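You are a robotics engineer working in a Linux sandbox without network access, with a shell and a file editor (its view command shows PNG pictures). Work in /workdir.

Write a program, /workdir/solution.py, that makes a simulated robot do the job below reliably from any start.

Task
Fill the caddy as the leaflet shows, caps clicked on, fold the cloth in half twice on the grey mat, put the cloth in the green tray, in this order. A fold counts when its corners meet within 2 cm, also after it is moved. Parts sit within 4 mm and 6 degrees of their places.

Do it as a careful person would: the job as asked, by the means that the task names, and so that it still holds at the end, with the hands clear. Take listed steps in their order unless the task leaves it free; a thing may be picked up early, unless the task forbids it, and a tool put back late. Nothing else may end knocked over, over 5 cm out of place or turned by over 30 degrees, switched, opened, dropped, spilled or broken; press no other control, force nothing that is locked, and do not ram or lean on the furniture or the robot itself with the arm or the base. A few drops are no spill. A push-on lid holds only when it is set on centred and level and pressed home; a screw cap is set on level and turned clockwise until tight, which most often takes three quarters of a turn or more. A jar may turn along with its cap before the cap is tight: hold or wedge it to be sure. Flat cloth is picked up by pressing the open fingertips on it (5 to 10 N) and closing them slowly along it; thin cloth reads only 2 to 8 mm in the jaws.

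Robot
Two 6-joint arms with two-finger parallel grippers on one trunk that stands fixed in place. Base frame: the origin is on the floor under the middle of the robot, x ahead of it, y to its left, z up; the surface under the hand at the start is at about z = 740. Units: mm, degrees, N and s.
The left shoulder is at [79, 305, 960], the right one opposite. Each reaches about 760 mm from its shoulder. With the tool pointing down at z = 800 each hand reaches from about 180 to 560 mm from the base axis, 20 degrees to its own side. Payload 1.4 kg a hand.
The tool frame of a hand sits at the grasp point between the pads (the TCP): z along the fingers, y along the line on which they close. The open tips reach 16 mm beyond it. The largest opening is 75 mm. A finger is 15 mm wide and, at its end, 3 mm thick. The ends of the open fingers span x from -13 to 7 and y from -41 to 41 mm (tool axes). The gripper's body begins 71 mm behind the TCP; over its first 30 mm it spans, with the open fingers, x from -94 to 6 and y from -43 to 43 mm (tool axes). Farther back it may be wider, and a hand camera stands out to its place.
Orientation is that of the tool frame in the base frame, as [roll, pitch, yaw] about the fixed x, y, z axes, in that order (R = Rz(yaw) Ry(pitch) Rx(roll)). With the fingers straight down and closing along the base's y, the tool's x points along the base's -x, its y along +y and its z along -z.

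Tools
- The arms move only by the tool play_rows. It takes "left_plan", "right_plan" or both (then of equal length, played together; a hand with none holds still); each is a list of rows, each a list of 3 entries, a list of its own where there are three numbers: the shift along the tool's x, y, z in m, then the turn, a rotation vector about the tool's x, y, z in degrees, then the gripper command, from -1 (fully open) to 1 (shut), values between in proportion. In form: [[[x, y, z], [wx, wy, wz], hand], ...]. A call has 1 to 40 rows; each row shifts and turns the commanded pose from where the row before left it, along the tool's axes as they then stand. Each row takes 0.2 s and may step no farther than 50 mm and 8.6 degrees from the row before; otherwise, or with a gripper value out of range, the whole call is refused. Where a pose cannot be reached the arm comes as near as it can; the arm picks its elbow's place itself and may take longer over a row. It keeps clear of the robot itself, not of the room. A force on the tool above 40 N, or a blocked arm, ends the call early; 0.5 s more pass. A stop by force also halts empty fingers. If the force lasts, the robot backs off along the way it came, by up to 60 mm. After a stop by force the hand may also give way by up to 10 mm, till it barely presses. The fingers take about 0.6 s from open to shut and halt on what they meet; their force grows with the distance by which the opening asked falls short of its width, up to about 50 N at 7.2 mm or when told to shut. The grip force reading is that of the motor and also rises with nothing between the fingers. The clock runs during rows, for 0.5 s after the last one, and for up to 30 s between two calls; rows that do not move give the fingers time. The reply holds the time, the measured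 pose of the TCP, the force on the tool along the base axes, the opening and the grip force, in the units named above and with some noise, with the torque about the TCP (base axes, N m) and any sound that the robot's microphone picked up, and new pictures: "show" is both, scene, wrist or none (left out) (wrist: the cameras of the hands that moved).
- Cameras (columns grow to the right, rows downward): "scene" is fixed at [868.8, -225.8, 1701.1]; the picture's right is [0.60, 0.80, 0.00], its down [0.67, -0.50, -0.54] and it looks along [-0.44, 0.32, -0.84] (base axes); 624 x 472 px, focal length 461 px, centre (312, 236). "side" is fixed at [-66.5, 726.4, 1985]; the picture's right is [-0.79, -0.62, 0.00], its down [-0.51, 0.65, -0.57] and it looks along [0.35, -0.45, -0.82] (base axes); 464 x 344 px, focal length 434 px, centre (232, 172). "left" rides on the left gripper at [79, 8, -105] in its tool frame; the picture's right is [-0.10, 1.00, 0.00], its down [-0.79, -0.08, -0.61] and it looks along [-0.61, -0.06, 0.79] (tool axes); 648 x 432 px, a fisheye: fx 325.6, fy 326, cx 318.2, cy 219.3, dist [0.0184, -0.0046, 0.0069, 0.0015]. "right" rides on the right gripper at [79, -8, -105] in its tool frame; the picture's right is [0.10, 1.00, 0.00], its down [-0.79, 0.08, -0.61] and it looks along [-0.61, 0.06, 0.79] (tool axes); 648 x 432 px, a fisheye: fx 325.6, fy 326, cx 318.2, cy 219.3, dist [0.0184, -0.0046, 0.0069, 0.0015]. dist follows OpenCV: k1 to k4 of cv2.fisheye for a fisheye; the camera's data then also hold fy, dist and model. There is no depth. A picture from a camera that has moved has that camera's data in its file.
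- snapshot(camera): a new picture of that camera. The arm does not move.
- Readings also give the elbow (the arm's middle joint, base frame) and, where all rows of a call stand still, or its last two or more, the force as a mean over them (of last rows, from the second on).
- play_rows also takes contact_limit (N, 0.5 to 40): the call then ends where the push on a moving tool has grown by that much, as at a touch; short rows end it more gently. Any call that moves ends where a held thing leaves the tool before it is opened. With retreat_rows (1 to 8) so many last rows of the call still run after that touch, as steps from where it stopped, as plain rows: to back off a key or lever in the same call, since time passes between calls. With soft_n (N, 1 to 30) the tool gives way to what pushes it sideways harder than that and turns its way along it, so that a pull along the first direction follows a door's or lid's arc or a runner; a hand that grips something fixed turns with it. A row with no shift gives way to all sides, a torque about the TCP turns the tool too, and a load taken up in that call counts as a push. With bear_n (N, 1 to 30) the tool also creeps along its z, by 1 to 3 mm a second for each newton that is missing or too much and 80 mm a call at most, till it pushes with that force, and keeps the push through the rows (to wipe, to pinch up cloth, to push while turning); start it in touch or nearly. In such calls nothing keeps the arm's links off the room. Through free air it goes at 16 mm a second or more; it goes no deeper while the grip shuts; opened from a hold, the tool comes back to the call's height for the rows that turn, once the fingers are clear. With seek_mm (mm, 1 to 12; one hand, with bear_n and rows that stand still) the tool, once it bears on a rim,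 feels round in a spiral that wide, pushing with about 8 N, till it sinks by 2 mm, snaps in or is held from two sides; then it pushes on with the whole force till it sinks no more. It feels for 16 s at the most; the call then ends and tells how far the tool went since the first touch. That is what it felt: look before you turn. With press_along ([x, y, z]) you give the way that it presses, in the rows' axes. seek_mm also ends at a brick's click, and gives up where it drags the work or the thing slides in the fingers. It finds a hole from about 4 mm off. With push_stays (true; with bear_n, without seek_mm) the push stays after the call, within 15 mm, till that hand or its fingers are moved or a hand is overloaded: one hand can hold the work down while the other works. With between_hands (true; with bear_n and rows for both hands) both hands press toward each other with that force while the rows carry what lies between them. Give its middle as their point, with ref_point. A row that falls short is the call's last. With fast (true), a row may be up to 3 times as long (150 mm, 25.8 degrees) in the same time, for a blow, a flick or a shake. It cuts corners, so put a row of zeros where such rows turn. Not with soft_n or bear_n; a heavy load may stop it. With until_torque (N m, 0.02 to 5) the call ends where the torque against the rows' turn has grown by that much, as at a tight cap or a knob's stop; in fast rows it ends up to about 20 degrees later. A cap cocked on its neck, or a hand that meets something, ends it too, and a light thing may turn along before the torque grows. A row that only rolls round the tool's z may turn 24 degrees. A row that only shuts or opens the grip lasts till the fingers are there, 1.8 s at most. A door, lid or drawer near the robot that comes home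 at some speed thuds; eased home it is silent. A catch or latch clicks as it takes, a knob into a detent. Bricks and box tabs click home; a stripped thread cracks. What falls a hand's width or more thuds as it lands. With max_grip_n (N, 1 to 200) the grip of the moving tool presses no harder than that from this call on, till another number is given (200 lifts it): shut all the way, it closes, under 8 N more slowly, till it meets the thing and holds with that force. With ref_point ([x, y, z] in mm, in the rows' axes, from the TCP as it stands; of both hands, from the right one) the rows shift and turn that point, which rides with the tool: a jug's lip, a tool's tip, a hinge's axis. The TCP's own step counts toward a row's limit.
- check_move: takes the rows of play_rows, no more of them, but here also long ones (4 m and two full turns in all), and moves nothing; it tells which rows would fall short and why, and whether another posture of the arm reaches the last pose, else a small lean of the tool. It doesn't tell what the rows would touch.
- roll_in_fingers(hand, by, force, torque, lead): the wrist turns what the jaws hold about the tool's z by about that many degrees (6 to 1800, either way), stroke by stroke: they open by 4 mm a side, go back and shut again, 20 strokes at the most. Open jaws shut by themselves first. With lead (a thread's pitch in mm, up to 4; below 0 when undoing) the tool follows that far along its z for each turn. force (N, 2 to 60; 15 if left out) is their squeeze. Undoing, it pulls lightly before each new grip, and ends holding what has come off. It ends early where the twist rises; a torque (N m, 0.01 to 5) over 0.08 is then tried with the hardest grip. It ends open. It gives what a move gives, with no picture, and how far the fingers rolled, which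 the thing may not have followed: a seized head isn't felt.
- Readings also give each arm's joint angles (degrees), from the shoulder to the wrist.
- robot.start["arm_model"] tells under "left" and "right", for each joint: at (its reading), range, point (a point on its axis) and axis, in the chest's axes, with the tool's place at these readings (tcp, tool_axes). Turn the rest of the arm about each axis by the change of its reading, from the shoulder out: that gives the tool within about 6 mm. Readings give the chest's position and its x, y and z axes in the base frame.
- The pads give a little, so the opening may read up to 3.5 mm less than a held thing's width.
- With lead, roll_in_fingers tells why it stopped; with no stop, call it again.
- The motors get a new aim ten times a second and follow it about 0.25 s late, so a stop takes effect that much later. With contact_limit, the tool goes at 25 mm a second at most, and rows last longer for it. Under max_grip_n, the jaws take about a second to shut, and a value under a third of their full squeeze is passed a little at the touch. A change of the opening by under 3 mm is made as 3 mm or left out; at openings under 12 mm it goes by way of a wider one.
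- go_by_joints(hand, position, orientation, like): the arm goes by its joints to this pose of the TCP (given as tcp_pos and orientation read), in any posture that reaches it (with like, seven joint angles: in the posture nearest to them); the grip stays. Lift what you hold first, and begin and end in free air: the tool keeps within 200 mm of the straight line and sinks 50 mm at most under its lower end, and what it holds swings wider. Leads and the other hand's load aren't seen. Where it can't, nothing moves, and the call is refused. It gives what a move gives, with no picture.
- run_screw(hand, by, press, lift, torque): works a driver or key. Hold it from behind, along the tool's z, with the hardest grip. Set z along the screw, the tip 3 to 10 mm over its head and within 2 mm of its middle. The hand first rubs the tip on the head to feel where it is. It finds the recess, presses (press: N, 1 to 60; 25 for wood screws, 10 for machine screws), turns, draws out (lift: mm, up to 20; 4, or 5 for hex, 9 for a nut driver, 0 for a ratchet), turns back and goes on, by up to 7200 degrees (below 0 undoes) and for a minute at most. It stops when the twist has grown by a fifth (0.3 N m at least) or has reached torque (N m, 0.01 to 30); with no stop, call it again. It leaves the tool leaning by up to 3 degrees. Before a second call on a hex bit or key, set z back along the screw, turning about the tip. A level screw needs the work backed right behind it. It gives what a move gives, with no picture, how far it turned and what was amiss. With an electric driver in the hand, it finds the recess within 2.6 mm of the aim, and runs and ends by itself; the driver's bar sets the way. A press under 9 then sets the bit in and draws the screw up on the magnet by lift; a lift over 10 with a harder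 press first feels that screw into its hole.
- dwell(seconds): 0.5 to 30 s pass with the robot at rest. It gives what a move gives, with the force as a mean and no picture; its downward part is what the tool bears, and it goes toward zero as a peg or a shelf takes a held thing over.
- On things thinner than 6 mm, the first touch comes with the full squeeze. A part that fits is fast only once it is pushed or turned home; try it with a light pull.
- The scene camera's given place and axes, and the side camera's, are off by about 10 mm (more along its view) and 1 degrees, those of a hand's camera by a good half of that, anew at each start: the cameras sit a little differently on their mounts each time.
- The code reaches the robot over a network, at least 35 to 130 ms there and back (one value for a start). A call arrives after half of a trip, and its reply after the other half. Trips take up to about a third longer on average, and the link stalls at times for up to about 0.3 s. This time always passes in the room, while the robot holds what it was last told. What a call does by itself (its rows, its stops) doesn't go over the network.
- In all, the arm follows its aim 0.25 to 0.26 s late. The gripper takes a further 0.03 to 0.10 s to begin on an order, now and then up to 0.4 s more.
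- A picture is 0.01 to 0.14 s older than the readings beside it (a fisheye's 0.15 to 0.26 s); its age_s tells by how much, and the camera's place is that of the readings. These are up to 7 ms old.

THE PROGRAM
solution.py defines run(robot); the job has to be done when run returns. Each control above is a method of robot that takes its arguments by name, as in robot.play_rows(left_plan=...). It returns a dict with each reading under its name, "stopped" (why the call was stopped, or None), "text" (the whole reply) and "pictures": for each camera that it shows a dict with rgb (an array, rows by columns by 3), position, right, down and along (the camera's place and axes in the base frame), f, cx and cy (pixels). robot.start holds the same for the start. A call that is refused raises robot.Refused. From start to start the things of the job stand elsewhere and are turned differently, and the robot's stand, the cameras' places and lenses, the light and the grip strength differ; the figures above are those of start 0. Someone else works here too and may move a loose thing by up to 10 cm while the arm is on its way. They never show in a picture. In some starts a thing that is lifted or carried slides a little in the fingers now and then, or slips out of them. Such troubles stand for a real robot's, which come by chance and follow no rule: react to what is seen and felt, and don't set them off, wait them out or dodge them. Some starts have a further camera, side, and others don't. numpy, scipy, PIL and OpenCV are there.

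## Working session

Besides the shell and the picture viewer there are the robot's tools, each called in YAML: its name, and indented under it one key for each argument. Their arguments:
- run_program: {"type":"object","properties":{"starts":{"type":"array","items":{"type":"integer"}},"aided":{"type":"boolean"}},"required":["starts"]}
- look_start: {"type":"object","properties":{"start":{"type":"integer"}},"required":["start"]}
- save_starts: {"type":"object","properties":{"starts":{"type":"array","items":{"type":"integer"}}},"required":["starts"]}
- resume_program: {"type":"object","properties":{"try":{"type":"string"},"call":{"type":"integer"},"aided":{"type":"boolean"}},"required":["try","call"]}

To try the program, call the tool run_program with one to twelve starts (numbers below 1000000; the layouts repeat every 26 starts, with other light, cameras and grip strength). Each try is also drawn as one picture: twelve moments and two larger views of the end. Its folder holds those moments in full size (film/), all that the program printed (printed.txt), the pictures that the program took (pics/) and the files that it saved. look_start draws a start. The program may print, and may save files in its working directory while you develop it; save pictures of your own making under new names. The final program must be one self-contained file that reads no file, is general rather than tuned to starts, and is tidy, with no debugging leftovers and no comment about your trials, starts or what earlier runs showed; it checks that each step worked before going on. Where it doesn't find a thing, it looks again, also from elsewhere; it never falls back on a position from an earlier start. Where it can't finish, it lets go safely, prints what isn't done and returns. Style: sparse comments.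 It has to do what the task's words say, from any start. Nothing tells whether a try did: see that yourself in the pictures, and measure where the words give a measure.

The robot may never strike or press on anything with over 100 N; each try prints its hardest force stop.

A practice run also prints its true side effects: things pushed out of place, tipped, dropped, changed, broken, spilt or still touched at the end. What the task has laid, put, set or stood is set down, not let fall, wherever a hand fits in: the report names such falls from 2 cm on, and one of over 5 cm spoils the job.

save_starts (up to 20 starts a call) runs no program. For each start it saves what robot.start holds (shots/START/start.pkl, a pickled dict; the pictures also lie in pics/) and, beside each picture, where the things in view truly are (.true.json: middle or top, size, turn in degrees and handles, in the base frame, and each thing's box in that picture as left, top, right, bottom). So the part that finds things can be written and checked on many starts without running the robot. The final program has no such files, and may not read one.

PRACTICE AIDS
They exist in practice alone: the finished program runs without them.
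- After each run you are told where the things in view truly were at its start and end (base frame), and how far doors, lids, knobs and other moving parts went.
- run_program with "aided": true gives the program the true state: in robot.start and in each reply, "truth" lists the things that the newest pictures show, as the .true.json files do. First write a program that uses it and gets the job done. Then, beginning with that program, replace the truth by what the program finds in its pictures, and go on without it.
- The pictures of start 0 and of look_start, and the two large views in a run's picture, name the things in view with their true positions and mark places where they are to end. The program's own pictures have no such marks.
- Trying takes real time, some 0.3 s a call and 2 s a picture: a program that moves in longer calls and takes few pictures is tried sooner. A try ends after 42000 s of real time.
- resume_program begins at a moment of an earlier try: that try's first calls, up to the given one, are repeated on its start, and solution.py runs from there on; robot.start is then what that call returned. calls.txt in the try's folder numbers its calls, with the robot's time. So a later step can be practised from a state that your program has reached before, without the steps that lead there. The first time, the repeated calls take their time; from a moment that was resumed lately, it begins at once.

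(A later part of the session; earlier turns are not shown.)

View /workdir/start0/pics/000_left.png

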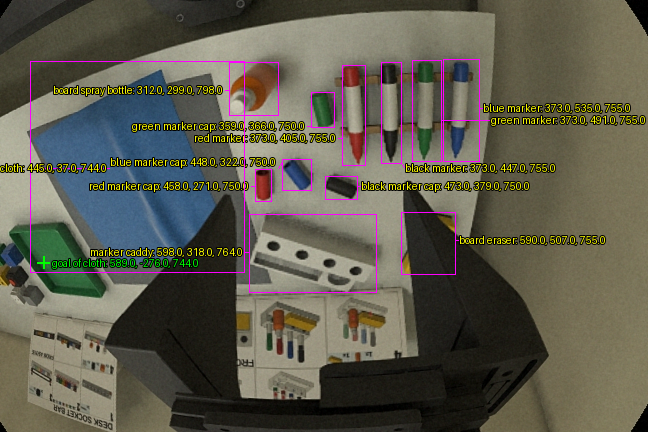

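```bash
cd /workdir && python3 - <<'E'
import re
s=open('src/c_arm.py').read()
s=s.replace("STICTION = np.array([.26, .33, .25, .3, .25, .25])","STICTION = np.array([.24, .25, .2, .15, .15, .15])\nSTIFFNESS = np.radians([80e3, 80e3, 80e3, 10e3, 10e3, 10e3])")
s=s.replace("""        self.grip = -1.
""","""        self.grip = -1.
        self.held = self.hold = None
""")
s=s.replace('''    def line(self, goal''','''    def load(self):
        return carry_balls(self.hold, self.held.shape.balls) if self.held else None

    def solids(self):
        """The arm as an obstacle for the other one."""
        balls = self.balls(self.q, self.opening)
        fingers = self.tool().carry(np.array([[-30., 0, -45], [0, 0, -15], self.mount.p]))
        balls = np.r_[balls[-8:], np.c_[fingers, [70, 50, 25]], [[*(balls[-7, :3] + SHOULDER[self.side]) / 2, 70]]]
        return [rod(-r, r, r).at(Pose(centre)) for *centre, r in balls]

    def levers(self, point, q=None):
        """Millimetres that a point of the tool moves for a degree of each joint."""
        q = self.q if q is None else q
        return ((self.tool(q + .01 * np.eye(6)) * Pose(point)).p - (self.tool(q) * Pose(point)).p).T / .01

    def line(self, goal''')
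s=s[:s.index("    def rows(self")]+'''    def steps(self, orders):
        poses = Pose(*forward(self.side, np.r_[[self.order], orders]))
        steps = poses[:-1].inv() * poses[1:]
        return steps.p, turn_of(steps.R)

    def rows(self, orders, grips):
        return [[(p / 1000).tolist(), w.tolist(), float(g)] for p, w, g in zip(*self.steps(orders), grips)]
'''
s=s.replace("        return orders\n","        return np.array(orders)\n")
s=s.replace('''class Stuck(Exception):
    """A step that did not work."""
''','''class Stuck(Exception):
    """A step that did not work."""


class Halted(Stuck):
    """A move that ended early."""
''')
open('src/c_arm.py','w').write(s)
E
cat > src/g_motion.py <<'E'
PARK = {'left': np.array([10., -28., 98., 85., 0., 0.]), 'right': np.array([-25., -28., 98., 85., 0., 0.])}
EFFORT = np.array([1.5, 1.5, 1., .7, .7, .4])
ROBOT = [box(-100, 170, -430, 430, 785, 860), rod(860, 1800, 50)] + [rod(-100, 40, 62).at(Pose(p)) for p in SHOULDER.values()]


def jaw(width):
    return float(np.clip(1 - 2 * width / OPEN, -1, 1))


def resample(values, times):
    return np.stack([np.interp(times, np.arange(len(values)), column) for column in np.transpose(values)], -1)


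class Motion:
    """Moves the arms among the obstacles."""

    def __init__(self, robot):
        self.robot = robot
        self.left, self.right = self.arms = [Arm(side, robot.start) for side in ('left', 'right')]
        self.fixtures, self.things = [], []
        self.chance = np.random.default_rng(1)

    def other(self, arm):
        return self.right if arm is self.left else self.left

    def scenery(self, skip=()):
        return [solid for thing in self.things if thing not in skip and all(thing is not arm.held for arm in self.arms)
                for solid in thing.solids()]

    def obstacles(self, arm, skip=()):
        return self.fixtures + [solid.at(arm.base) for solid in ROBOT] + self.scenery(skip)

    def play(self, orders, grips=None, **options):
        """Sends each arm its motor orders, cut into rows that the robot accepts."""
        sizes = [np.maximum(norm(shift) / 42, norm(swing) / 7.5) for shift, swing in (arm.steps(o) for arm, o in orders.items())]
        times = np.concatenate([k + np.arange(1, n + 1) / n for k, n in enumerate(np.max(sizes, 0).astype(int) + 1)])
        rows = {arm: resample(np.c_[np.r_[[arm.order], o], np.r_[arm.grip, [arm.grip] * len(o) if grips is None else grips]], times)
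                for arm, o in orders.items()}
        for part in np.array_split(np.arange(len(times)), (len(times) + 39) // 40):
            plans = {arm.side + '_plan': arm.rows(r[part, :6], r[part, 6]) for arm, r in rows.items()}
            reply = self.robot.play_rows(**plans, **options)
            for arm, r in rows.items():
                arm.order, arm.grip = r[part[-1], :6], r[part[-1], 6]
                arm.read(reply)
            if reply['stopped'] or 'fell short' in reply['text'] or 'out of reach' in reply['text']:
                for arm in rows:
                    arm.order = arm.q.copy()
                raise Halted(reply['stopped'] or 'a pose was out of reach')
        return reply

    def follow(self, paths, free=True):
        """Takes the arms along paths of joint angles; in free air, what they miss corrects the next orders."""
        self.play({arm: arm.orders(path) for arm, path in paths.items()})
        for arm, path in paths.items():
            if free:
                arm.order = arm.order + .4 * np.clip(arm.q - path[-1], -1.5, 1.5)

    def glide(self, arm, goal, step=20., free=True):
        path = arm.line(goal, step)
        if slack(path).min() < -1:
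            raise Stuck('a straight move is out of reach')
        self.follow({arm: path}, free)

    def nudge(self, arm, shift, point=(0., 0., 0.), rows=1, free=True):
        """Shifts a point of the tool a little, by the three strong joints, which move more finely than the wrist."""
        change = np.linalg.solve(arm.levers(point)[:, :3], shift)
        moved = np.r_[np.abs(change) > .025, [False] * 3]
        path = arm.q + np.outer(np.arange(1, rows + 1) / rows, np.r_[change, 0, 0, 0] * moved)
        self.play({arm: np.where(moved, arm.orders(path), arm.order)})
        if free:
            arm.order = arm.order + .5 * moved * np.clip(arm.q - path[-1], -1, 1)

    def settle(self, arm, target, point=(0., 0., 0.), within=.7, tries=4):
        for _ in range(tries):
            miss = target - (arm.tool() * Pose(point)).p
            if norm(miss * [1, 1, .5]) < within:
                break
            self.nudge(arm, miss, point, int(norm(miss) / 10) + 1)

    def grip(self, arms, width, rows=3, **options):
        return self.play({arm: [arm.order] * rows for arm in arms}, [jaw(width)] * rows, **options)

    def look(self, arm):
        reply = self.play({arm: [arm.order]}, show='wrist')
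        return View(arm, reply['pictures'][arm.side]['rgb'])

    def route(self, arm, goal, margin=25.):
        """Joint angles to pass on a free way to the goal."""
        solids, load = self.obstacles(arm) + self.other(arm).solids(), arm.load()
        ends = np.array([arm.q, goal])
        tools = arm.tool(ends)
        near = gap(solids, arm.balls(ends, arm.opening, load), margin)

        def clear(q):
            way = norm(arm.tool(q).p[:, None] - tools.p)
            need = np.minimum((near + .2 * way).min(1), margin) - 2
            return (gap(solids, arm.balls(q, arm.opening, load), margin) >= need) & (slack(q) >= min(0, slack(ends).min()))

        nodes = [ends - [0, lift, 0, 0, 0, 0] for lift in (5, 10, 17, 25, 35)]
        nodes += [arm.joints(tools.shifted(way * d)) for d in (30, 70, 130) for way in (UP, -tools.R[..., 2], UP - tools.R[..., 2])]
        nodes += [np.c_[ends[:, 0], [PARK[arm.side][1:]] * 2]]
        nodes += [ends - [0, 12, 0, 0, 0, 0] + self.chance.normal(0, 12, (2, 6)) / EFFORT for _ in range(20)]
        nodes = np.concatenate(nodes)
        nodes = nodes[slack(nodes) > 0]
        nodes = np.r_[ends, nodes[clear(nodes)]]
        cost, passed = norm((nodes[:, None] - nodes) * EFFORT) + 4, set()
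        while True:
            length, before = sparse.csgraph.dijkstra(cost, False, 1, True)
            if np.isinf(length[0]):
                raise Stuck('there is no free way for the arm')
            way = [0]
            while way[-1] != 1:
                way.append(before[way[-1]])
            for a, b in zip(way, way[1:]):
                if (a, b) not in passed and not clear(np.linspace(nodes[a], nodes[b], int(cost[a, b] / 1.5) + 2)).all():
                    cost[a, b] = cost[b, a] = 0
                    break
                passed.add((a, b))
            else:
                return nodes[way[1:]]

    def travel(self, arm, goal):
        if np.abs(goal - arm.q).max() > 1:
            self.follow({arm: arm.sweep(self.route(arm, goal))})

    def park(self, arm):
        self.travel(arm, PARK[arm.side])
E
python3 - <<'E'
s=open('/workdir/src/c_arm.py').read()
s=s.replace("""            path += list(np.linspace(start, via, int(24 * max(shift / step, swing / 6)) + 2)[1:])
""","""            ticks = np.linspace(0, 1, int(24 * max(shift / step, swing / 6)) + 2)
            path += list(start + np.outer(np.r_[ticks[1] / 2, ticks[1:-1], 1 - ticks[1] / 3, 1], via - start))
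""")
open('/workdir/src/c_arm.py','w').write(s)
E
cat > src/h_survey.py <<'E'
def spot_cloth(picture):
    """Rough place of the cloth in a picture of a fixed camera."""
    red, green, blue = np.moveaxis(picture['rgb'].astype(float), -1, 0)
    count, _, stats, centres = cv2.connectedComponentsWithStats(np.uint8((blue > 1.5 * red) & (blue > 1.1 * green) & (blue > 50)))
    if count < 2 or stats[1:, 4].max() < (picture['f'] / 15) ** 2:
        return None
    u, v = (centres[1 + stats[1:, 4].argmax()] - [picture['cx'], picture['cy']]) / picture['f']
    ray = np.array(picture['along']) + u * np.array(picture['right']) + v * np.array(picture['down'])
    return picture['position'] + ray * (MAT - picture['position'][2]) / ray[2]


class Survey(Motion):
    """Calibrates the arms and keeps track of what is on the table."""

    def outlooks(self, arm, centre, count, scatter=140.):
        """Joint angles, unlike one another, at which the hand's camera looks down on a part of the table."""
        draw = lambda low, high: self.chance.uniform(low, high, 8000)
        tools = Pose(np.c_[draw(260, 620), centre[1] + draw(-260, 260), draw(925, 1060)], aim(draw(-70, 70), draw(-20, 45), draw(-25, 25)))
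        q, eye, ray = arm.joints(tools), (tools * arm.mount).p, tools.R @ unit([-.45, 0, .9])
        miss = norm((eye + ray * ((TABLE - eye[:, 2:]) / ray[:, 2:]) - centre)[:, :2])
        good = np.nonzero((slack(q) > 6) & (ray[:, 2] < -.4) & (q[:, 1] > -25))[0]
        good = good[np.argsort(miss[good])][:600]
        good = good[gap(self.obstacles(arm) + self.other(arm).solids(), arm.balls(q[good], OPEN, arm.load())) > 25]
        q = q[good[:max(np.sum(miss[good] < scatter), 3 * count)]]
        picked = [0]
        while len(picked) < min(count, len(q)):
            picked.append(int(norm((q[:, None] - q[picked]) * [1.5, 1, 1, 1, 1.5, .7]).min(1).argmax()))
        return list(q[picked]) if len(q) else []

    def tour(self, arm, centre, count, scatter=140.):
        self.park(self.other(arm))
        stops, views = self.outlooks(arm, centre, count, scatter), []
        while stops:
            self.travel(arm, stops.pop(int(np.argmin([norm(q - arm.q) for q in stops]))))
            views.append(self.look(arm))
        return views

    def calibrate(self):
        self.fixtures = [box(170, 2000, -2000, 2000, 0, 875)]
        self.park(self.right)
        self.park(self.left)
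        cameras = [name for name in ('scene', 'side') if name in self.robot.start['pictures']]
        spots = (spot_cloth(self.robot.snapshot(camera=name)['pictures'][name]) for name in cameras * 2)
        middle = next((spot for spot in spots if spot is not None), None)
        if middle is None:
            raise Stuck('the cloth was not found')
        self.fixtures += [box(765, 2000, -2000, 2000, 0, 2000), box(-2000, 2000, middle[1] + 640, 2000, 0, 2000)]
        self.mat, self.views, self.landmarks = None, {}, []
        for arm, side in ((self.left, 230), (self.right, -120)):
            for attempt in range(3):
                self.views[arm] = self.tour(arm, middle + [40, side, 0], 18 + 4 * attempt, 160)
                calibration = Calibration(arm, self.views[arm])
                try:
                    self.mat = calibration.solve(self.mat)
                    break
                except Stuck:
                    calibration.undo()
            else:
                raise Stuck(f'the {arm.side} camera could not be calibrated')
            self.landmarks += list(calibration.landmarks())
E
python3 - <<'E'
s=open('/workdir/src/e_calib.py').read()
s=s.replace('''    def landmarks(self):''','''    def undo(self):
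        self.stand = Pose()
        self.cameras(0 * self.x)

    def landmarks(self):''')
open('/workdir/src/e_calib.py','w').write(s)
E
cat > dev/rec.py <<'E'
import pickle, time, os, traceback, glob, io
np.set_printoptions(precision=1, suppress=True, linewidth=200)
class Rec:
    def __init__(self, robot, n0=0):
        self._r = robot; self.n = n0; self.start = robot.start; self.Refused = robot.Refused
        self._f = open('log.pkl', 'wb'); self._t = open('text.txt', 'w'); self.truth = {}; self.last = robot.start
        self._save('start', {}, robot.start)
    def _save(self, name, kw, r):
        r2 = dict(r)
        r2['pictures'] = {k: {**{a: b for a, b in v.items() if a != 'rgb'}, 'png': cv2.imencode('.png', v['rgb'])[1]} for k, v in r.get('pictures', {}).items()} if name == 'start' else list(r.get('pictures', {}))
        pickle.dump((self.n, name, kw, r2), self._f); self._f.flush()
        for t in r.get('truth') or []: self.truth[t['name']] = t
        extra = [l for l in r.get('text', '').split('\n') if l and not l.startswith(('left_', 'right_', 'chest', 'clock', 'left joints', 'right joints'))]
        print(self.n, name, {k: (len(v) if k.endswith('plan') else v) for k, v in kw.items()}, r.get('clock'), r.get('stopped'), extra, file=self._t, flush=True)
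    def __getattr__(self, name):
        f = getattr(self._r, name)
        def g(**kw):
            self.n += 1
            r = f(**kw); self._save(name, kw, r)
            if 'clock' in r and name != 'check_move': self.last = r
            return r
        return g
_out = []
def log(*a):
    if not _out: _out.append(open('out.txt', 'w'))
    print(*a, file=_out[0], flush=True)
def _png(b): return cv2.imdecode(b, 1)
def _blank(c): return c.__new__(c)
class _P(pickle.Pickler):
    def __init__(s, f):
        super().__init__(f); s.names = {id(v): k for k, v in globals().items() if isinstance(v, (type, Shape)) and k[0] != '_' or k in ('_png', '_blank')}
    def persistent_id(s, o):
        if isinstance(o, Rec): return 'robot'
        if isinstance(o, View) : o.__dict__.pop('colour', None); o.__dict__.pop('dullness', None); o.__dict__.pop('clear', None)
        return s.names.get(id(o))
def dump(o, path):
    with open(path, 'wb') as f: _P(f).dump(o)
def undump(path, robot=None):
    class U(pickle.Unpickler):
        def persistent_load(s, k): return robot if k == 'robot' else globals()[k]
    return U(open(path, 'rb')).load()
def checkpoint(bench, tag=''):
    r = bench.robot
    dump(bench.__dict__, 'ck_%d_%s_%s.pkl' % (r.n, tag, r.last.get('clock'))); log('checkpoint', r.n, tag)
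def restore(cls, robot):
    st = robot.start; best = None
    for f in sorted(glob.glob('/workdir/runs/*/ck_*_%s.pkl' % st['clock'])):
        d = undump(f, robot)
        miss = sum(np.abs(a.q - joints_of(st, a.side)).max() for a in d['arms'])
        if best is None or miss <= best[0]: best = miss, f, d
    b = cls.__new__(cls); b.__dict__.update(best[2]); robot.n = int(os.path.basename(best[1]).split('_')[1]); log('restored', best[1], best[0])
    return b
E
cat > dev/surv.py <<'E'
def run(robot):
    robot = Rec(robot); b = Survey(robot)
    try:
        t = time.process_time(); b.calibrate(); b.park(b.right); checkpoint(b, 'cal'); print('ok', len(b.landmarks), b.mat.p, time.process_time() - t, robot.n)
    except Exception: print(traceback.format_exc()); dump(b.__dict__, 'fail.pkl')
E
cat > build.py <<'E'
import sys,glob
parts=[open(f).read().strip('\n') for f in sorted(glob.glob('/workdir/src/[a-z]_*.py'))]
def join(parts): return '\n\n\n'.join(parts)+'\n'
open('/workdir/lib.py','w').write(join(parts+[open('/workdir/dev/rec.py').read()]))
if len(sys.argv)>1 and sys.argv[1]=='final': open('/workdir/solution.py','w').write(join(parts))
elif len(sys.argv)>1: open('/workdir/solution.py','w').write(join(parts+[open('/workdir/dev/'+f+'.py').read() for f in ['rec']+sys.argv[1:]]))
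E
python3 build.py surv && cat > t9.py <<'E'
from off import *
for s in range(26):
    st=camlib.start(s)
    class R: start=st
    b=Survey(R); b.fixtures=[box(170,2000,-2000,2000,0,875)]; out=[]
    t=time.time()
    for arm in (b.right,b.left):
        v=b.route(arm,PARK[arm.side]); p=arm.sweep(v); B=arm.balls(p,75); out+=[len(v),len(p),round((B[...,2]-B[...,3]).min())]; arm.q=PARK[arm.side]
    m=spot_cloth(st['pictures']['scene']); c=camlib.truth(s)['cloth']['centre']
    b.fixtures += [box(765, 2000, -2000, 2000, 0, 2000), box(-2000, 2000, m[1] + 640, 2000, 0, 2000)]
    for arm,side in ((b.left,230),(b.right,-120)):
        Q=np.array(b.outlooks(arm,m+[40,side,0],18,160)); out+=[len(Q),Q.std(0).round().astype(int).tolist()]
    print(s,out,(m-c).round(),'%.1f'%(time.time()-t))
E
python3 t9.py; grep -h "fell short\|out of reach" runs/*/text.txt runs/*/printed.txt | head -3 | cut -c1-400; df -h /workdir | tail -1
```

```text
0 [1, 21, 953, 1, 7, 1021, 18, [30, 21, 24, 13, 20, 64], 18, [22, 23, 29, 15, 19, 58]] [ -1. -12.  -2.] 0.3
1 [1, 14, 957, 1, 9, 959, 18, [19, 16, 24, 17, 21, 51], 18, [26, 26, 32, 18, 21, 58]] [ 22. -30.  -2.] 0.3
2 [1, 20, 954, 1, 11, 988, 18, [29, 24, 29, 15, 22, 63], 18, [25, 21, 27, 17, 22, 61]] [ 9. 11. -2.] 0.3
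3 [1, 23, 953, 1, 8, 985, 18, [30, 23, 27, 14, 20, 66], 18, [26, 22, 28, 17, 21, 57]] [-1. 11. -2.] 0.3
4 [1, 23, 953, 1, 12, 957, 18, [29, 24, 29, 15, 21, 66], 18, [25, 24, 31, 16, 23, 53]] [ 10. -19.  -2.] 0.3
5 [1, 16, 1005, 1, 9, 997, 18, [26, 22, 25, 14, 21, 59], 18, [29, 21, 23, 13, 20, 56]] [-6.  6. -2.] 0.3
6 [1, 23, 954, 1, 7, 1006, 18, [28, 18, 21, 12, 19, 67], 18, [25, 19, 21, 13, 19, 60]] [-43. -12.  -2.] 0.3
7 [1, 21, 954, 1, 11, 957, 18, [27, 22, 29, 16, 23, 57], 18, [29, 22, 27, 16, 24, 61]] [ -7. -12.  -2.] 0.3
8 [1, 22, 952, 1, 12, 979, 18, [29, 25, 30, 15, 21, 63], 18, [24, 24, 32, 16, 20, 58]] [  7. -10.  -2.] 0.3
9 [1, 21, 954, 1, 8, 991, 18, [29, 19, 24, 15, 22, 68], 18, [26, 22, 25, 15, 22, 61]] [  8. -11.  -2.] 0.3
10 [1, 19, 976, 1, 9, 962, 18, [31, 23, 28, 15, 22, 66], 18, [27, 21, 28, 14, 21, 57]] [-14. -23.  -2.] 0.3
11 [1, 19, 954, 1, 7, 994, 18, [28, 20, 26, 14, 21, 62], 18, [27, 22, 25, 15, 23, 59]] [-10. -10.  -2.] 0.3
12 [1, 21, 954, 1, 11, 1017, 18, [27, 21, 24, 15, 22, 58], 18, [21, 25, 32, 16, 19, 52]] [-0. 28. -2.] 0.3
13 [1, 22, 953, 1, 8, 961, 18, [28, 22, 29, 19, 24, 61], 18, [20, 25, 31, 16, 19, 54]] [67. 80. -2.] 0.3
14 [1, 21, 953, 1, 7, 1010, 18, [24, 22, 27, 14, 20, 57], 18, [30, 21, 25, 13, 23, 58]] [-48. -54.  -2.] 0.3
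15 [1, 19, 954, 1, 10, 961, 18, [23, 25, 29, 16, 17, 59], 18, [29, 20, 25, 14, 22, 62]] [ 19. -33.  -2.] 0.3
16 [1, 18, 954, 1, 8, 1019, 18, [21, 25, 32, 16, 20, 57], 18, [30, 22, 26, 14, 21, 62]] [ 58. -87.  -2.] 0.3
17 [1, 18, 955, 1, 8, 994, 18, [25, 24, 30, 17, 21, 59], 18, [28, 23, 30, 15, 21, 64]] [ 18. -18.  -2.] 0.3
18 [1, 20, 955, 1, 11, 957, 18, [27, 26, 32, 18, 22, 55], 18, [24, 27, 33, 18, 21, 60]] [  1. -58.  -2.] 0.3
19 [1, 21, 954, 1, 7, 1013, 18, [29, 23, 29, 17, 23, 62], 18, [24, 21, 29, 15, 19, 55]] [28. -2. -2.] 0.3
20 [1, 20, 953, 1, 11, 977, 18, [26, 21, 28, 14, 19, 60], 18, [27, 21, 27, 15, 20, 64]] [ 25. -18.  -2.] 0.3
21 [1, 19, 955, 1, 10, 1014, 18, [25, 22, 30, 18, 19, 60], 18, [28, 25, 31, 14, 23, 64]] [ -6. -12.  -2.] 0.3
22 [1, 17, 954, 1, 10, 998, 18, [25, 25, 32, 17, 22, 60], 18, [29, 22, 27, 12, 23, 67]] [-29. -16.  -2.] 0.3
23 [1, 18, 954, 1, 11, 958, 18, [20, 24, 28, 13, 19, 55], 18, [31, 21, 23, 13, 21, 63]] [ -6. -38.  -2.] 0.3
24 [1, 17, 988, 1, 10, 958, 18, [22, 23, 28, 15, 18, 53], 18, [29, 23, 28, 14, 21, 61]] [ -1. -28.  -2.] 0.3
25 [1, 20, 953, 1, 8, 1003, 18, [26, 22, 28, 16, 21, 64], 18, [26, 22, 28, 16, 22, 61]] [ 25. -42.  -2.] 0.3
98 play_rows {'left_plan': 9} 80.7 None ['left hand out of reach, approached as far as the arm can: row 9 (row 9: the arm would meet the other arm; short by 12.0 mm and 2.0 degrees)']
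99 play_rows {'left_plan': 5} 81.6 None ['left hand out of reach, approached as far as the arm can: row 2 (row 2: the arm would meet the other arm; short by 17.0 mm and 3.0 degrees)']
/dev/vda        252G  2.8G   79G   4% /
```

run_program:
  starts: [1,18,6,3]

```text
start 1: the program ran to its end; ended at 151 s after 77 calls; force stops 0; side effects: none; picture: runs/011_start1/film.png
truly, at the start (base frame, mm): marker caddy middle [689.0, 77.0, 763.0], turned -174.0 degrees; black marker middle [473.0, 147.0, 755.0], turned -90.0 degrees; blue marker middle [473.0, 235.0, 755.0], turned -90.0 degrees; red marker middle [473.0, 105.0, 755.0], turned -90.0 degrees; green marker middle [473.0, 191.0, 755.0], turned -90.0 degrees; board eraser middle [657.0, 225.0, 755.0], turned -103.0 degrees; board spray bottle middle [375.0, -120.0, 798.0], turned -109.0 degrees; black marker cap middle [454.0, 25.0, 750.0], turned 161.0 degrees; blue marker cap middle [392.0, -14.0, 750.0], turned -91.0 degrees; red marker cap middle [631.0, -65.0, 752.0], turned -139.0 degrees; green marker cap middle [362.0, 231.0, 750.0], turned 118.0 degrees; cloth middle [613.0, -254.0, 744.0], its own corners [[433.0, -133.0, 743.0], [491.0, -433.0, 743.0], [792.0, -370.0, 741.0], [738.0, -86.0, 743.0]], 99% lying open; grey mat top [584.0, -255.0, 742.0], turned -90.0 degrees; tray top [654.0, -588.0, 744.0], turned -84.0 degrees
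truly, at the end (base frame, mm): marker caddy middle [689.0, 77.0, 763.0], turned -174.0 degrees; black marker middle [473.0, 147.0, 755.0], turned -90.0 degrees; blue marker middle [473.0, 235.0, 755.0], turned -90.0 degrees; red marker middle [473.0, 105.0, 755.0], turned -90.0 degrees; green marker middle [473.0, 191.0, 755.0], turned -90.0 degrees; board eraser middle [657.0, 225.0, 755.0], turned -103.0 degrees; board spray bottle middle [375.0, -120.0, 798.0], turned -109.0 degrees; black marker cap middle [454.0, 25.0, 750.0], turned 161.0 degrees; blue marker cap middle [392.0, -14.0, 750.0], turned -91.0 degrees; red marker cap middle [631.0, -65.0, 752.0], turned -139.0 degrees; green marker cap middle [362.0, 231.0, 750.0], turned 118.0 degrees; cloth middle [613.0, -254.0, 744.0], its own corners [[433.0, -133.0, 743.0], [491.0, -433.0, 743.0], [792.0, -370.0, 741.0], [738.0, -86.0, 743.0]], 99% lying open; grey mat top [584.0, -255.0, 742.0], turned -90.0 degrees; tray top [654.0, -588.0, 744.0], turned -84.0 degrees
ok 548 [ 594. -242.  742.] 16.753776684 77

start 18: the program ran to its end; ended at 152 s after 77 calls; force stops 0; side effects: none; picture: runs/011_start18/film.png
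truly, at the start (base frame, mm): marker caddy middle [691.0, 256.0, 763.0], turned 2.0 degrees; black marker middle [473.0, 397.0, 755.0], turned -90.0 degrees; blue marker middle [473.0, 485.0, 755.0], turned -90.0 degrees; red marker middle [473.0, 355.0, 755.0], turned -90.0 degrees; green marker middle [473.0, 441.0, 755.0], turned -90.0 degrees; board eraser middle [718.0, 420.0, 755.0], turned 51.0 degrees; board spray bottle middle [516.0, 222.0, 798.0], turned 91.0 degrees; black marker cap middle [392.0, 222.0, 750.0], turned -145.0 degrees; blue marker cap middle [440.0, 222.0, 750.0], turned -79.0 degrees; red marker cap middle [358.0, 466.0, 750.0], turned -42.0 degrees; green marker cap middle [533.0, 302.0, 750.0], turned -52.0 degrees; cloth middle [584.0, -5.0, 744.0], its own corners [[413.0, 127.0, 743.0], [450.0, -176.0, 743.0], [755.0, -132.0, 743.0], [720.0, 153.0, 743.0]], 99% lying open; grey mat top [584.0, -5.0, 742.0], turned -90.0 degrees; tray top [759.0, -339.0, 744.0], turned -96.0 degrees
truly, at the end (base frame, mm): marker caddy middle [691.0, 256.0, 763.0], turned 2.0 degrees; black marker middle [473.0, 397.0, 755.0], turned -90.0 degrees; blue marker middle [473.0, 485.0, 755.0], turned -90.0 degrees; red marker middle [473.0, 355.0, 755.0], turned -90.0 degrees; green marker middle [473.0, 441.0, 755.0], turned -90.0 degrees; board eraser middle [718.0, 420.0, 755.0], turned 51.0 degrees; board spray bottle middle [516.0, 222.0, 798.0], turned 91.0 degrees; black marker cap middle [392.0, 222.0, 750.0], turned -145.0 degrees; blue marker cap middle [440.0, 222.0, 750.0], turned -79.0 degrees; red marker cap middle [358.0, 466.0, 750.0], turned -42.0 degrees; green marker cap middle [533.0, 302.0, 750.0], turned -52.0 degrees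; cloth middle [584.0, -5.0, 744.0], its own corners [[413.0, 127.0, 743.0], [450.0, -176.0, 743.0], [755.0, -132.0, 743.0], [720.0, 153.0, 743.0]], 99% lying open; grey mat top [584.0, -5.0, 742.0], turned -90.0 degrees; tray top [759.0, -339.0, 744.0], turned -96.0 degrees
ok 498 [558.   4. 742.] 15.615585406 77

start 6: the program ran to its end; ended at 152 s after 77 calls; force stops 0; side effects: none; picture: runs/011_start6/film.png
truly, at the start (base frame, mm): marker caddy middle [545.0, 317.0, 763.0], turned 88.0 degrees; black marker middle [323.0, 397.0, 755.0], turned -90.0 degrees; blue marker middle [323.0, 485.0, 755.0], turned -90.0 degrees; red marker middle [323.0, 355.0, 755.0], turned -90.0 degrees; green marker middle [323.0, 441.0, 755.0], turned -90.0 degrees; board eraser middle [494.0, 482.0, 755.0], turned 7.0 degrees; board spray bottle middle [415.0, 212.0, 798.0], turned 90.0 degrees; black marker cap middle [208.0, 421.0, 750.0], turned -66.0 degrees; blue marker cap middle [341.0, 232.0, 750.0], turned -174.0 degrees; red marker cap middle [415.0, 297.0, 750.0], turned -3.0 degrees; green marker cap middle [333.0, 305.0, 750.0], turned -129.0 degrees; cloth middle [410.0, 6.0, 744.0], its own corners [[239.0, 139.0, 743.0], [276.0, -165.0, 743.0], [581.0, -122.0, 743.0], [546.0, 165.0, 743.0]], 99% lying open; grey mat top [434.0, -5.0, 742.0], turned -90.0 degrees; tray top [505.0, -336.0, 744.0], turned -95.0 degrees
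truly, at the end (base frame, mm): marker caddy middle [545.0, 317.0, 763.0], turned 88.0 degrees; black marker middle [323.0, 397.0, 755.0], turned -90.0 degrees; blue marker middle [323.0, 485.0, 755.0], turned -90.0 degrees; red marker middle [323.0, 355.0, 755.0], turned -90.0 degrees; green marker middle [323.0, 441.0, 755.0], turned -90.0 degrees; board eraser middle [494.0, 482.0, 755.0], turned 7.0 degrees; board spray bottle middle [415.0, 212.0, 798.0], turned 90.0 degrees; black marker cap middle [208.0, 421.0, 750.0], turned -66.0 degrees; blue marker cap middle [341.0, 232.0, 750.0], turned -174.0 degrees; red marker cap middle [415.0, 297.0, 750.0], turned -3.0 degrees; green marker cap middle [333.0, 305.0, 750.0], turned -129.0 degrees; cloth middle [410.0, 6.0, 744.0], its own corners [[239.0, 139.0, 743.0], [276.0, -165.0, 743.0], [581.0, -122.0, 743.0], [546.0, 165.0, 743.0]], 99% lying open; grey mat top [434.0, -5.0, 742.0], turned -90.0 degrees; tray top [505.0, -336.0, 744.0], turned -95.0 degrees
ok 488 [402.  -2. 742.] 16.252374057 77

start 3: the program ran to its end; ended at 150 s after 77 calls; force stops 0; side effects: none; picture: runs/011_start3/film.png
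truly, at the start (base frame, mm): marker caddy middle [557.0, 248.0, 763.0], turned -171.0 degrees; black marker middle [373.0, 397.0, 755.0], turned -90.0 degrees; blue marker middle [373.0, 485.0, 755.0], turned -90.0 degrees; red marker middle [373.0, 355.0, 755.0], turned -90.0 degrees; green marker middle [373.0, 441.0, 755.0], turned -90.0 degrees; board eraser middle [669.0, 444.0, 755.0], turned 115.0 degrees; board spray bottle middle [512.0, 400.0, 798.0], turned -144.0 degrees; black marker cap middle [531.0, 483.0, 750.0], turned 92.0 degrees; blue marker cap middle [363.0, 272.0, 750.0], turned -70.0 degrees; red marker cap middle [464.0, 522.0, 750.0], turned -166.0 degrees; green marker cap middle [273.0, 469.0, 750.0], turned 80.0 degrees; cloth middle [473.0, -29.0, 744.0], its own corners [[293.0, 92.0, 743.0], [351.0, -208.0, 743.0], [652.0, -145.0, 743.0], [598.0, 139.0, 743.0]], 99% lying open; grey mat top [484.0, -5.0, 742.0], turned -90.0 degrees; tray top [680.0, -327.0, 744.0], turned -90.0 degrees
truly, at the end (base frame, mm): marker caddy middle [557.0, 248.0, 763.0], turned -171.0 degrees; black marker middle [373.0, 397.0, 755.0], turned -90.0 degrees; blue marker middle [373.0, 485.0, 755.0], turned -90.0 degrees; red marker middle [373.0, 355.0, 755.0], turned -90.0 degrees; green marker middle [373.0, 441.0, 755.0], turned -90.0 degrees; board eraser middle [669.0, 444.0, 755.0], turned 115.0 degrees; board spray bottle middle [512.0, 400.0, 798.0], turned -144.0 degrees; black marker cap middle [531.0, 483.0, 750.0], turned 92.0 degrees; blue marker cap middle [363.0, 272.0, 750.0], turned -70.0 degrees; red marker cap middle [464.0, 522.0, 750.0], turned -166.0 degrees; green marker cap middle [273.0, 469.0, 750.0], turned 80.0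 degrees; cloth middle [473.0, -29.0, 744.0], its own corners [[293.0, 92.0, 743.0], [351.0, -208.0, 743.0], [652.0, -145.0, 743.0], [598.0, 139.0, 743.0]], 99% lying open; grey mat top [484.0, -5.0, 742.0], turned -90.0 degrees; tray top [680.0, -327.0, 744.0], turned -90.0 degrees
ok 668 [456.   4. 742.] 15.976191414999999 77
```

```bash
cd /workdir && cat >> off.py <<'E'
def bench(run,tag='cal',cls=None):
    f=sorted(glob.glob(f'/workdir/runs/{run}/ck_*_{tag}_*.pkl'),key=lambda f:int(f.split('ck_')[1].split('_')[0]))[-1]
    cls=cls or globals().get('Job') or Survey
    b=cls.__new__(cls);b.__dict__.update(undump(f));return b
def ortho(views,x0,x1,y0,y1,step,z=742):
    g=Map(x0,x1,y0,y1,step);L=g.layers(views,z)
    im=np.stack([consensus(L[...,k]) for k in (2,1,0)],-1)
    return np.ascontiguousarray(np.uint8(np.clip(im[::-1,::-1]*220,0,255))),lambda p:(int((y1-p[1])/step),int((x1-p[0])/step))
E
cat > t10.py <<'E'
from off import *
ims=[]
for s in (1,18,6,3):
    b=bench(f'011_start{s}');V=sum(b.views.values(),[]);m=b.mat.p
    im,px=ortho(V,m[0]-280,m[0]+560,m[1]-760,m[1]+600,2)
    P=np.array(b.landmarks)
    for p in P:
        h=p[2]-740
        c=(0,0,0) if h<5 else (255,0,0) if h<40 else (0,200,0) if h<80 else (0,200,255) if h<120 else (0,0,255)
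        cv2.circle(im,px(p),2,c,-1)
    ims.append(im);print(s,P[:,2].max())
mont(ims,2,'tmp/a.png')
E
python3 t10.py
```

```text
1 1004.2784703471212
18 1010.5619134888987
6 1003.7287732540203
3 1003.9644464290664
```

View /workdir/tmp/a.png

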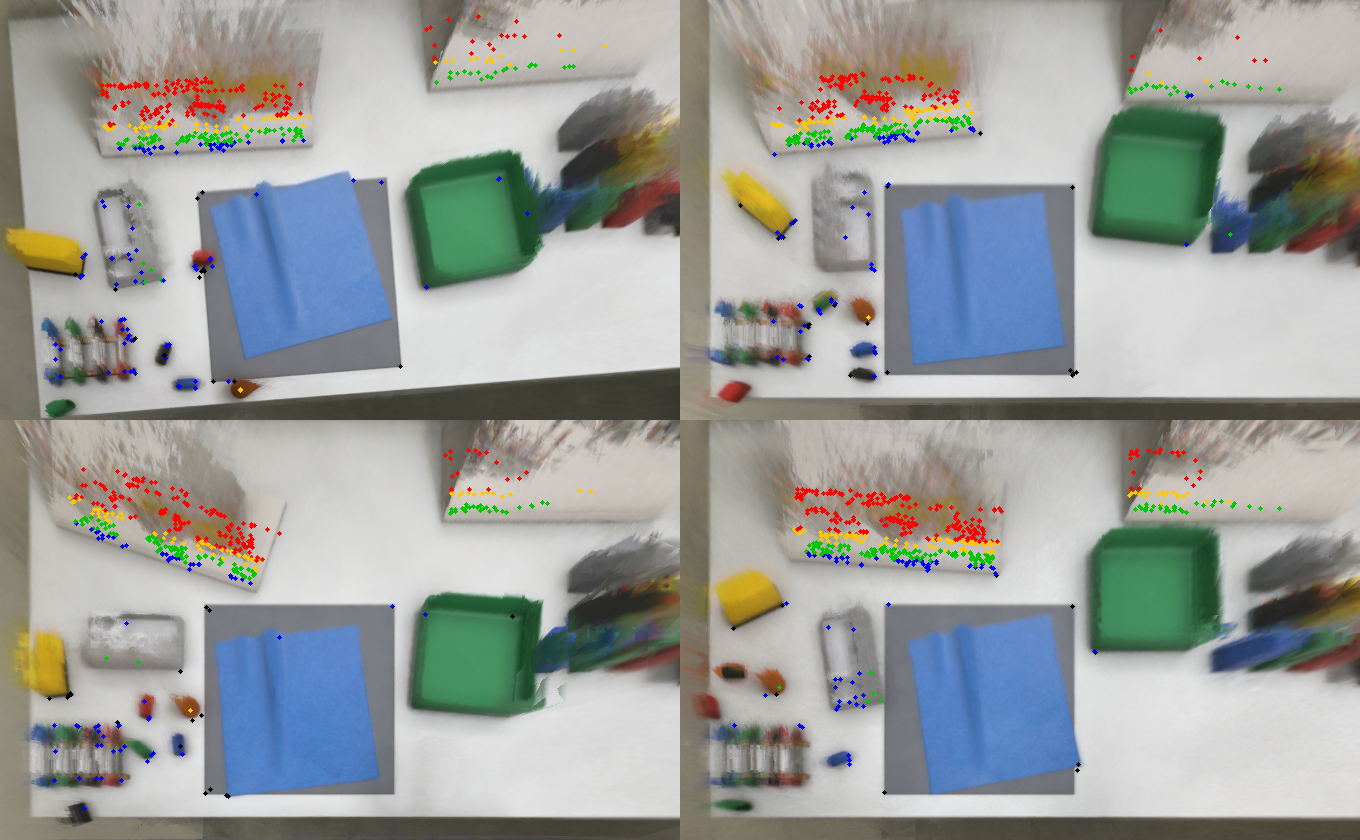

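```bash
cd /workdir && cat > t11.py <<'E'
from off import *
ims=[]
for s in (18,3):
    b=bench(f'011_start{s}');V=b.views[b.left];m=b.mat
    c=m.carry(np.array([[-111,425,8.]]))[0] if abs(bearing(m.R[:,0]))<10 else None
    near=sorted([v for v in V if v.sees(c[None])[0]],key=lambda v:norm(v.pose.p-c))[:3]
    for v in near:
        u=v.pixels(c).astype(int);x0,y0=np.clip(u[0]-110,0,648-220),np.clip(u[1]-85,0,432-170)
        ims.append(np.ascontiguousarray(v.rgb[y0:y0+170,x0:x0+220,::-1]))
mont(ims,3,'tmp/a.png',2.1)
E
python3 t11.py
```

```text
(no output)
```

View /workdir/tmp/a.png

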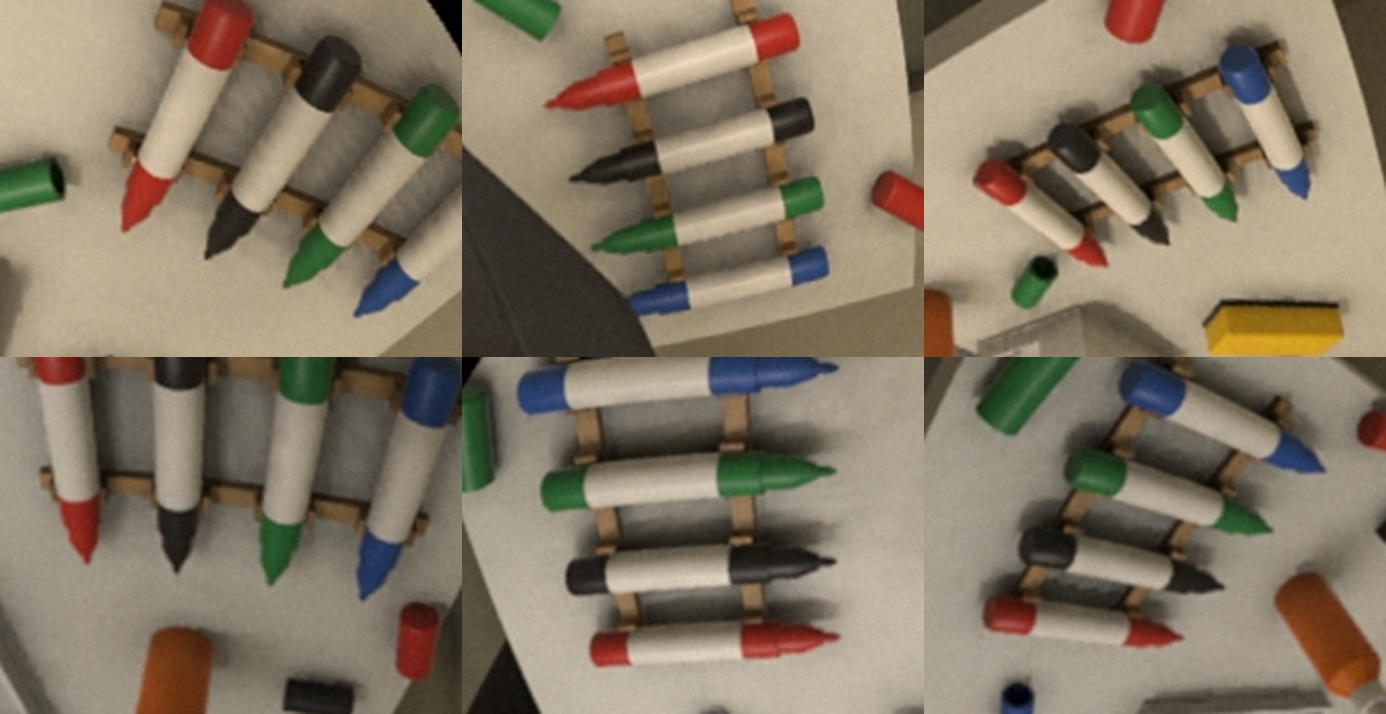

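```bash
cd /workdir && cat > t12.py <<'E'
from off import *
ims=[]
for s in (1,18,6,3):
    b=bench(f'011_start{s}');V=b.views[b.right];m=b.mat;T=camlib.truth(s);W=to_world(m,T)
    t=T['tray'];c=W*flat(*t['top'],t['yaw']+90)
    near=sorted([v for v in V if v.sees(c.p[None])[0]],key=lambda v:norm(v.pose.p-c.p))[:8]
    best=[]
    for h in (20,25,30,35,40,45):
        for half in (98,102,106,110,114,118):
            sh=Shape(brick(half,half,h),[box(-half,half,-half,half,0,h)])
            p,sc=fit(sh,c.shifted([0,0,-4]),near,[5,5,.1,.1,.1,3],(4,2));best.append((round(sc,2),h,half,(p.p-c.p).round(1)))
    print(s,sorted(best,key=lambda x:-x[0])[:4])
    ims.append(near[0].rgb[...,::-1])
mont(ims,2,'tmp/a.png')
E
python3 t12.py
```

```text
1 [(0.77, 35, 98, array([-2.3,  1.2, -4.2])), (0.75, 25, 102, array([ 2.8, -0.8, -3.5])), (0.67, 25, 106, array([ 1.6,  1.7, -3.8])), (0.66, 30, 102, array([-0.5,  0.1, -4.2]))]
18 [(0.83, 30, 102, array([ 2.2, -0.3, -4.4])), (0.74, 25, 102, array([ 4.5,  0.6, -3.6])), (0.72, 35, 98, array([-2.1, -1.1, -4.3])), (0.6, 30, 98, array([ 0.1, -0.2, -3.7]))]
6 [(0.78, 30, 102, array([-0. , -0.6, -4.3])), (0.77, 35, 98, array([-0.5,  0.1, -4.2])), (0.63, 30, 98, array([ 0.9,  1.6, -3.5])), (0.62, 25, 102, array([ 1.8, -0.4, -3.4]))]
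3 [(0.7, 30, 102, array([-0. ,  0.1, -4.4])), (0.65, 25, 102, array([ 3. ,  0.4, -3.5])), (0.65, 35, 98, array([-2.5,  0. , -4.3])), (0.59, 30, 98, array([-0.8,  1.1, -3.5]))]
```

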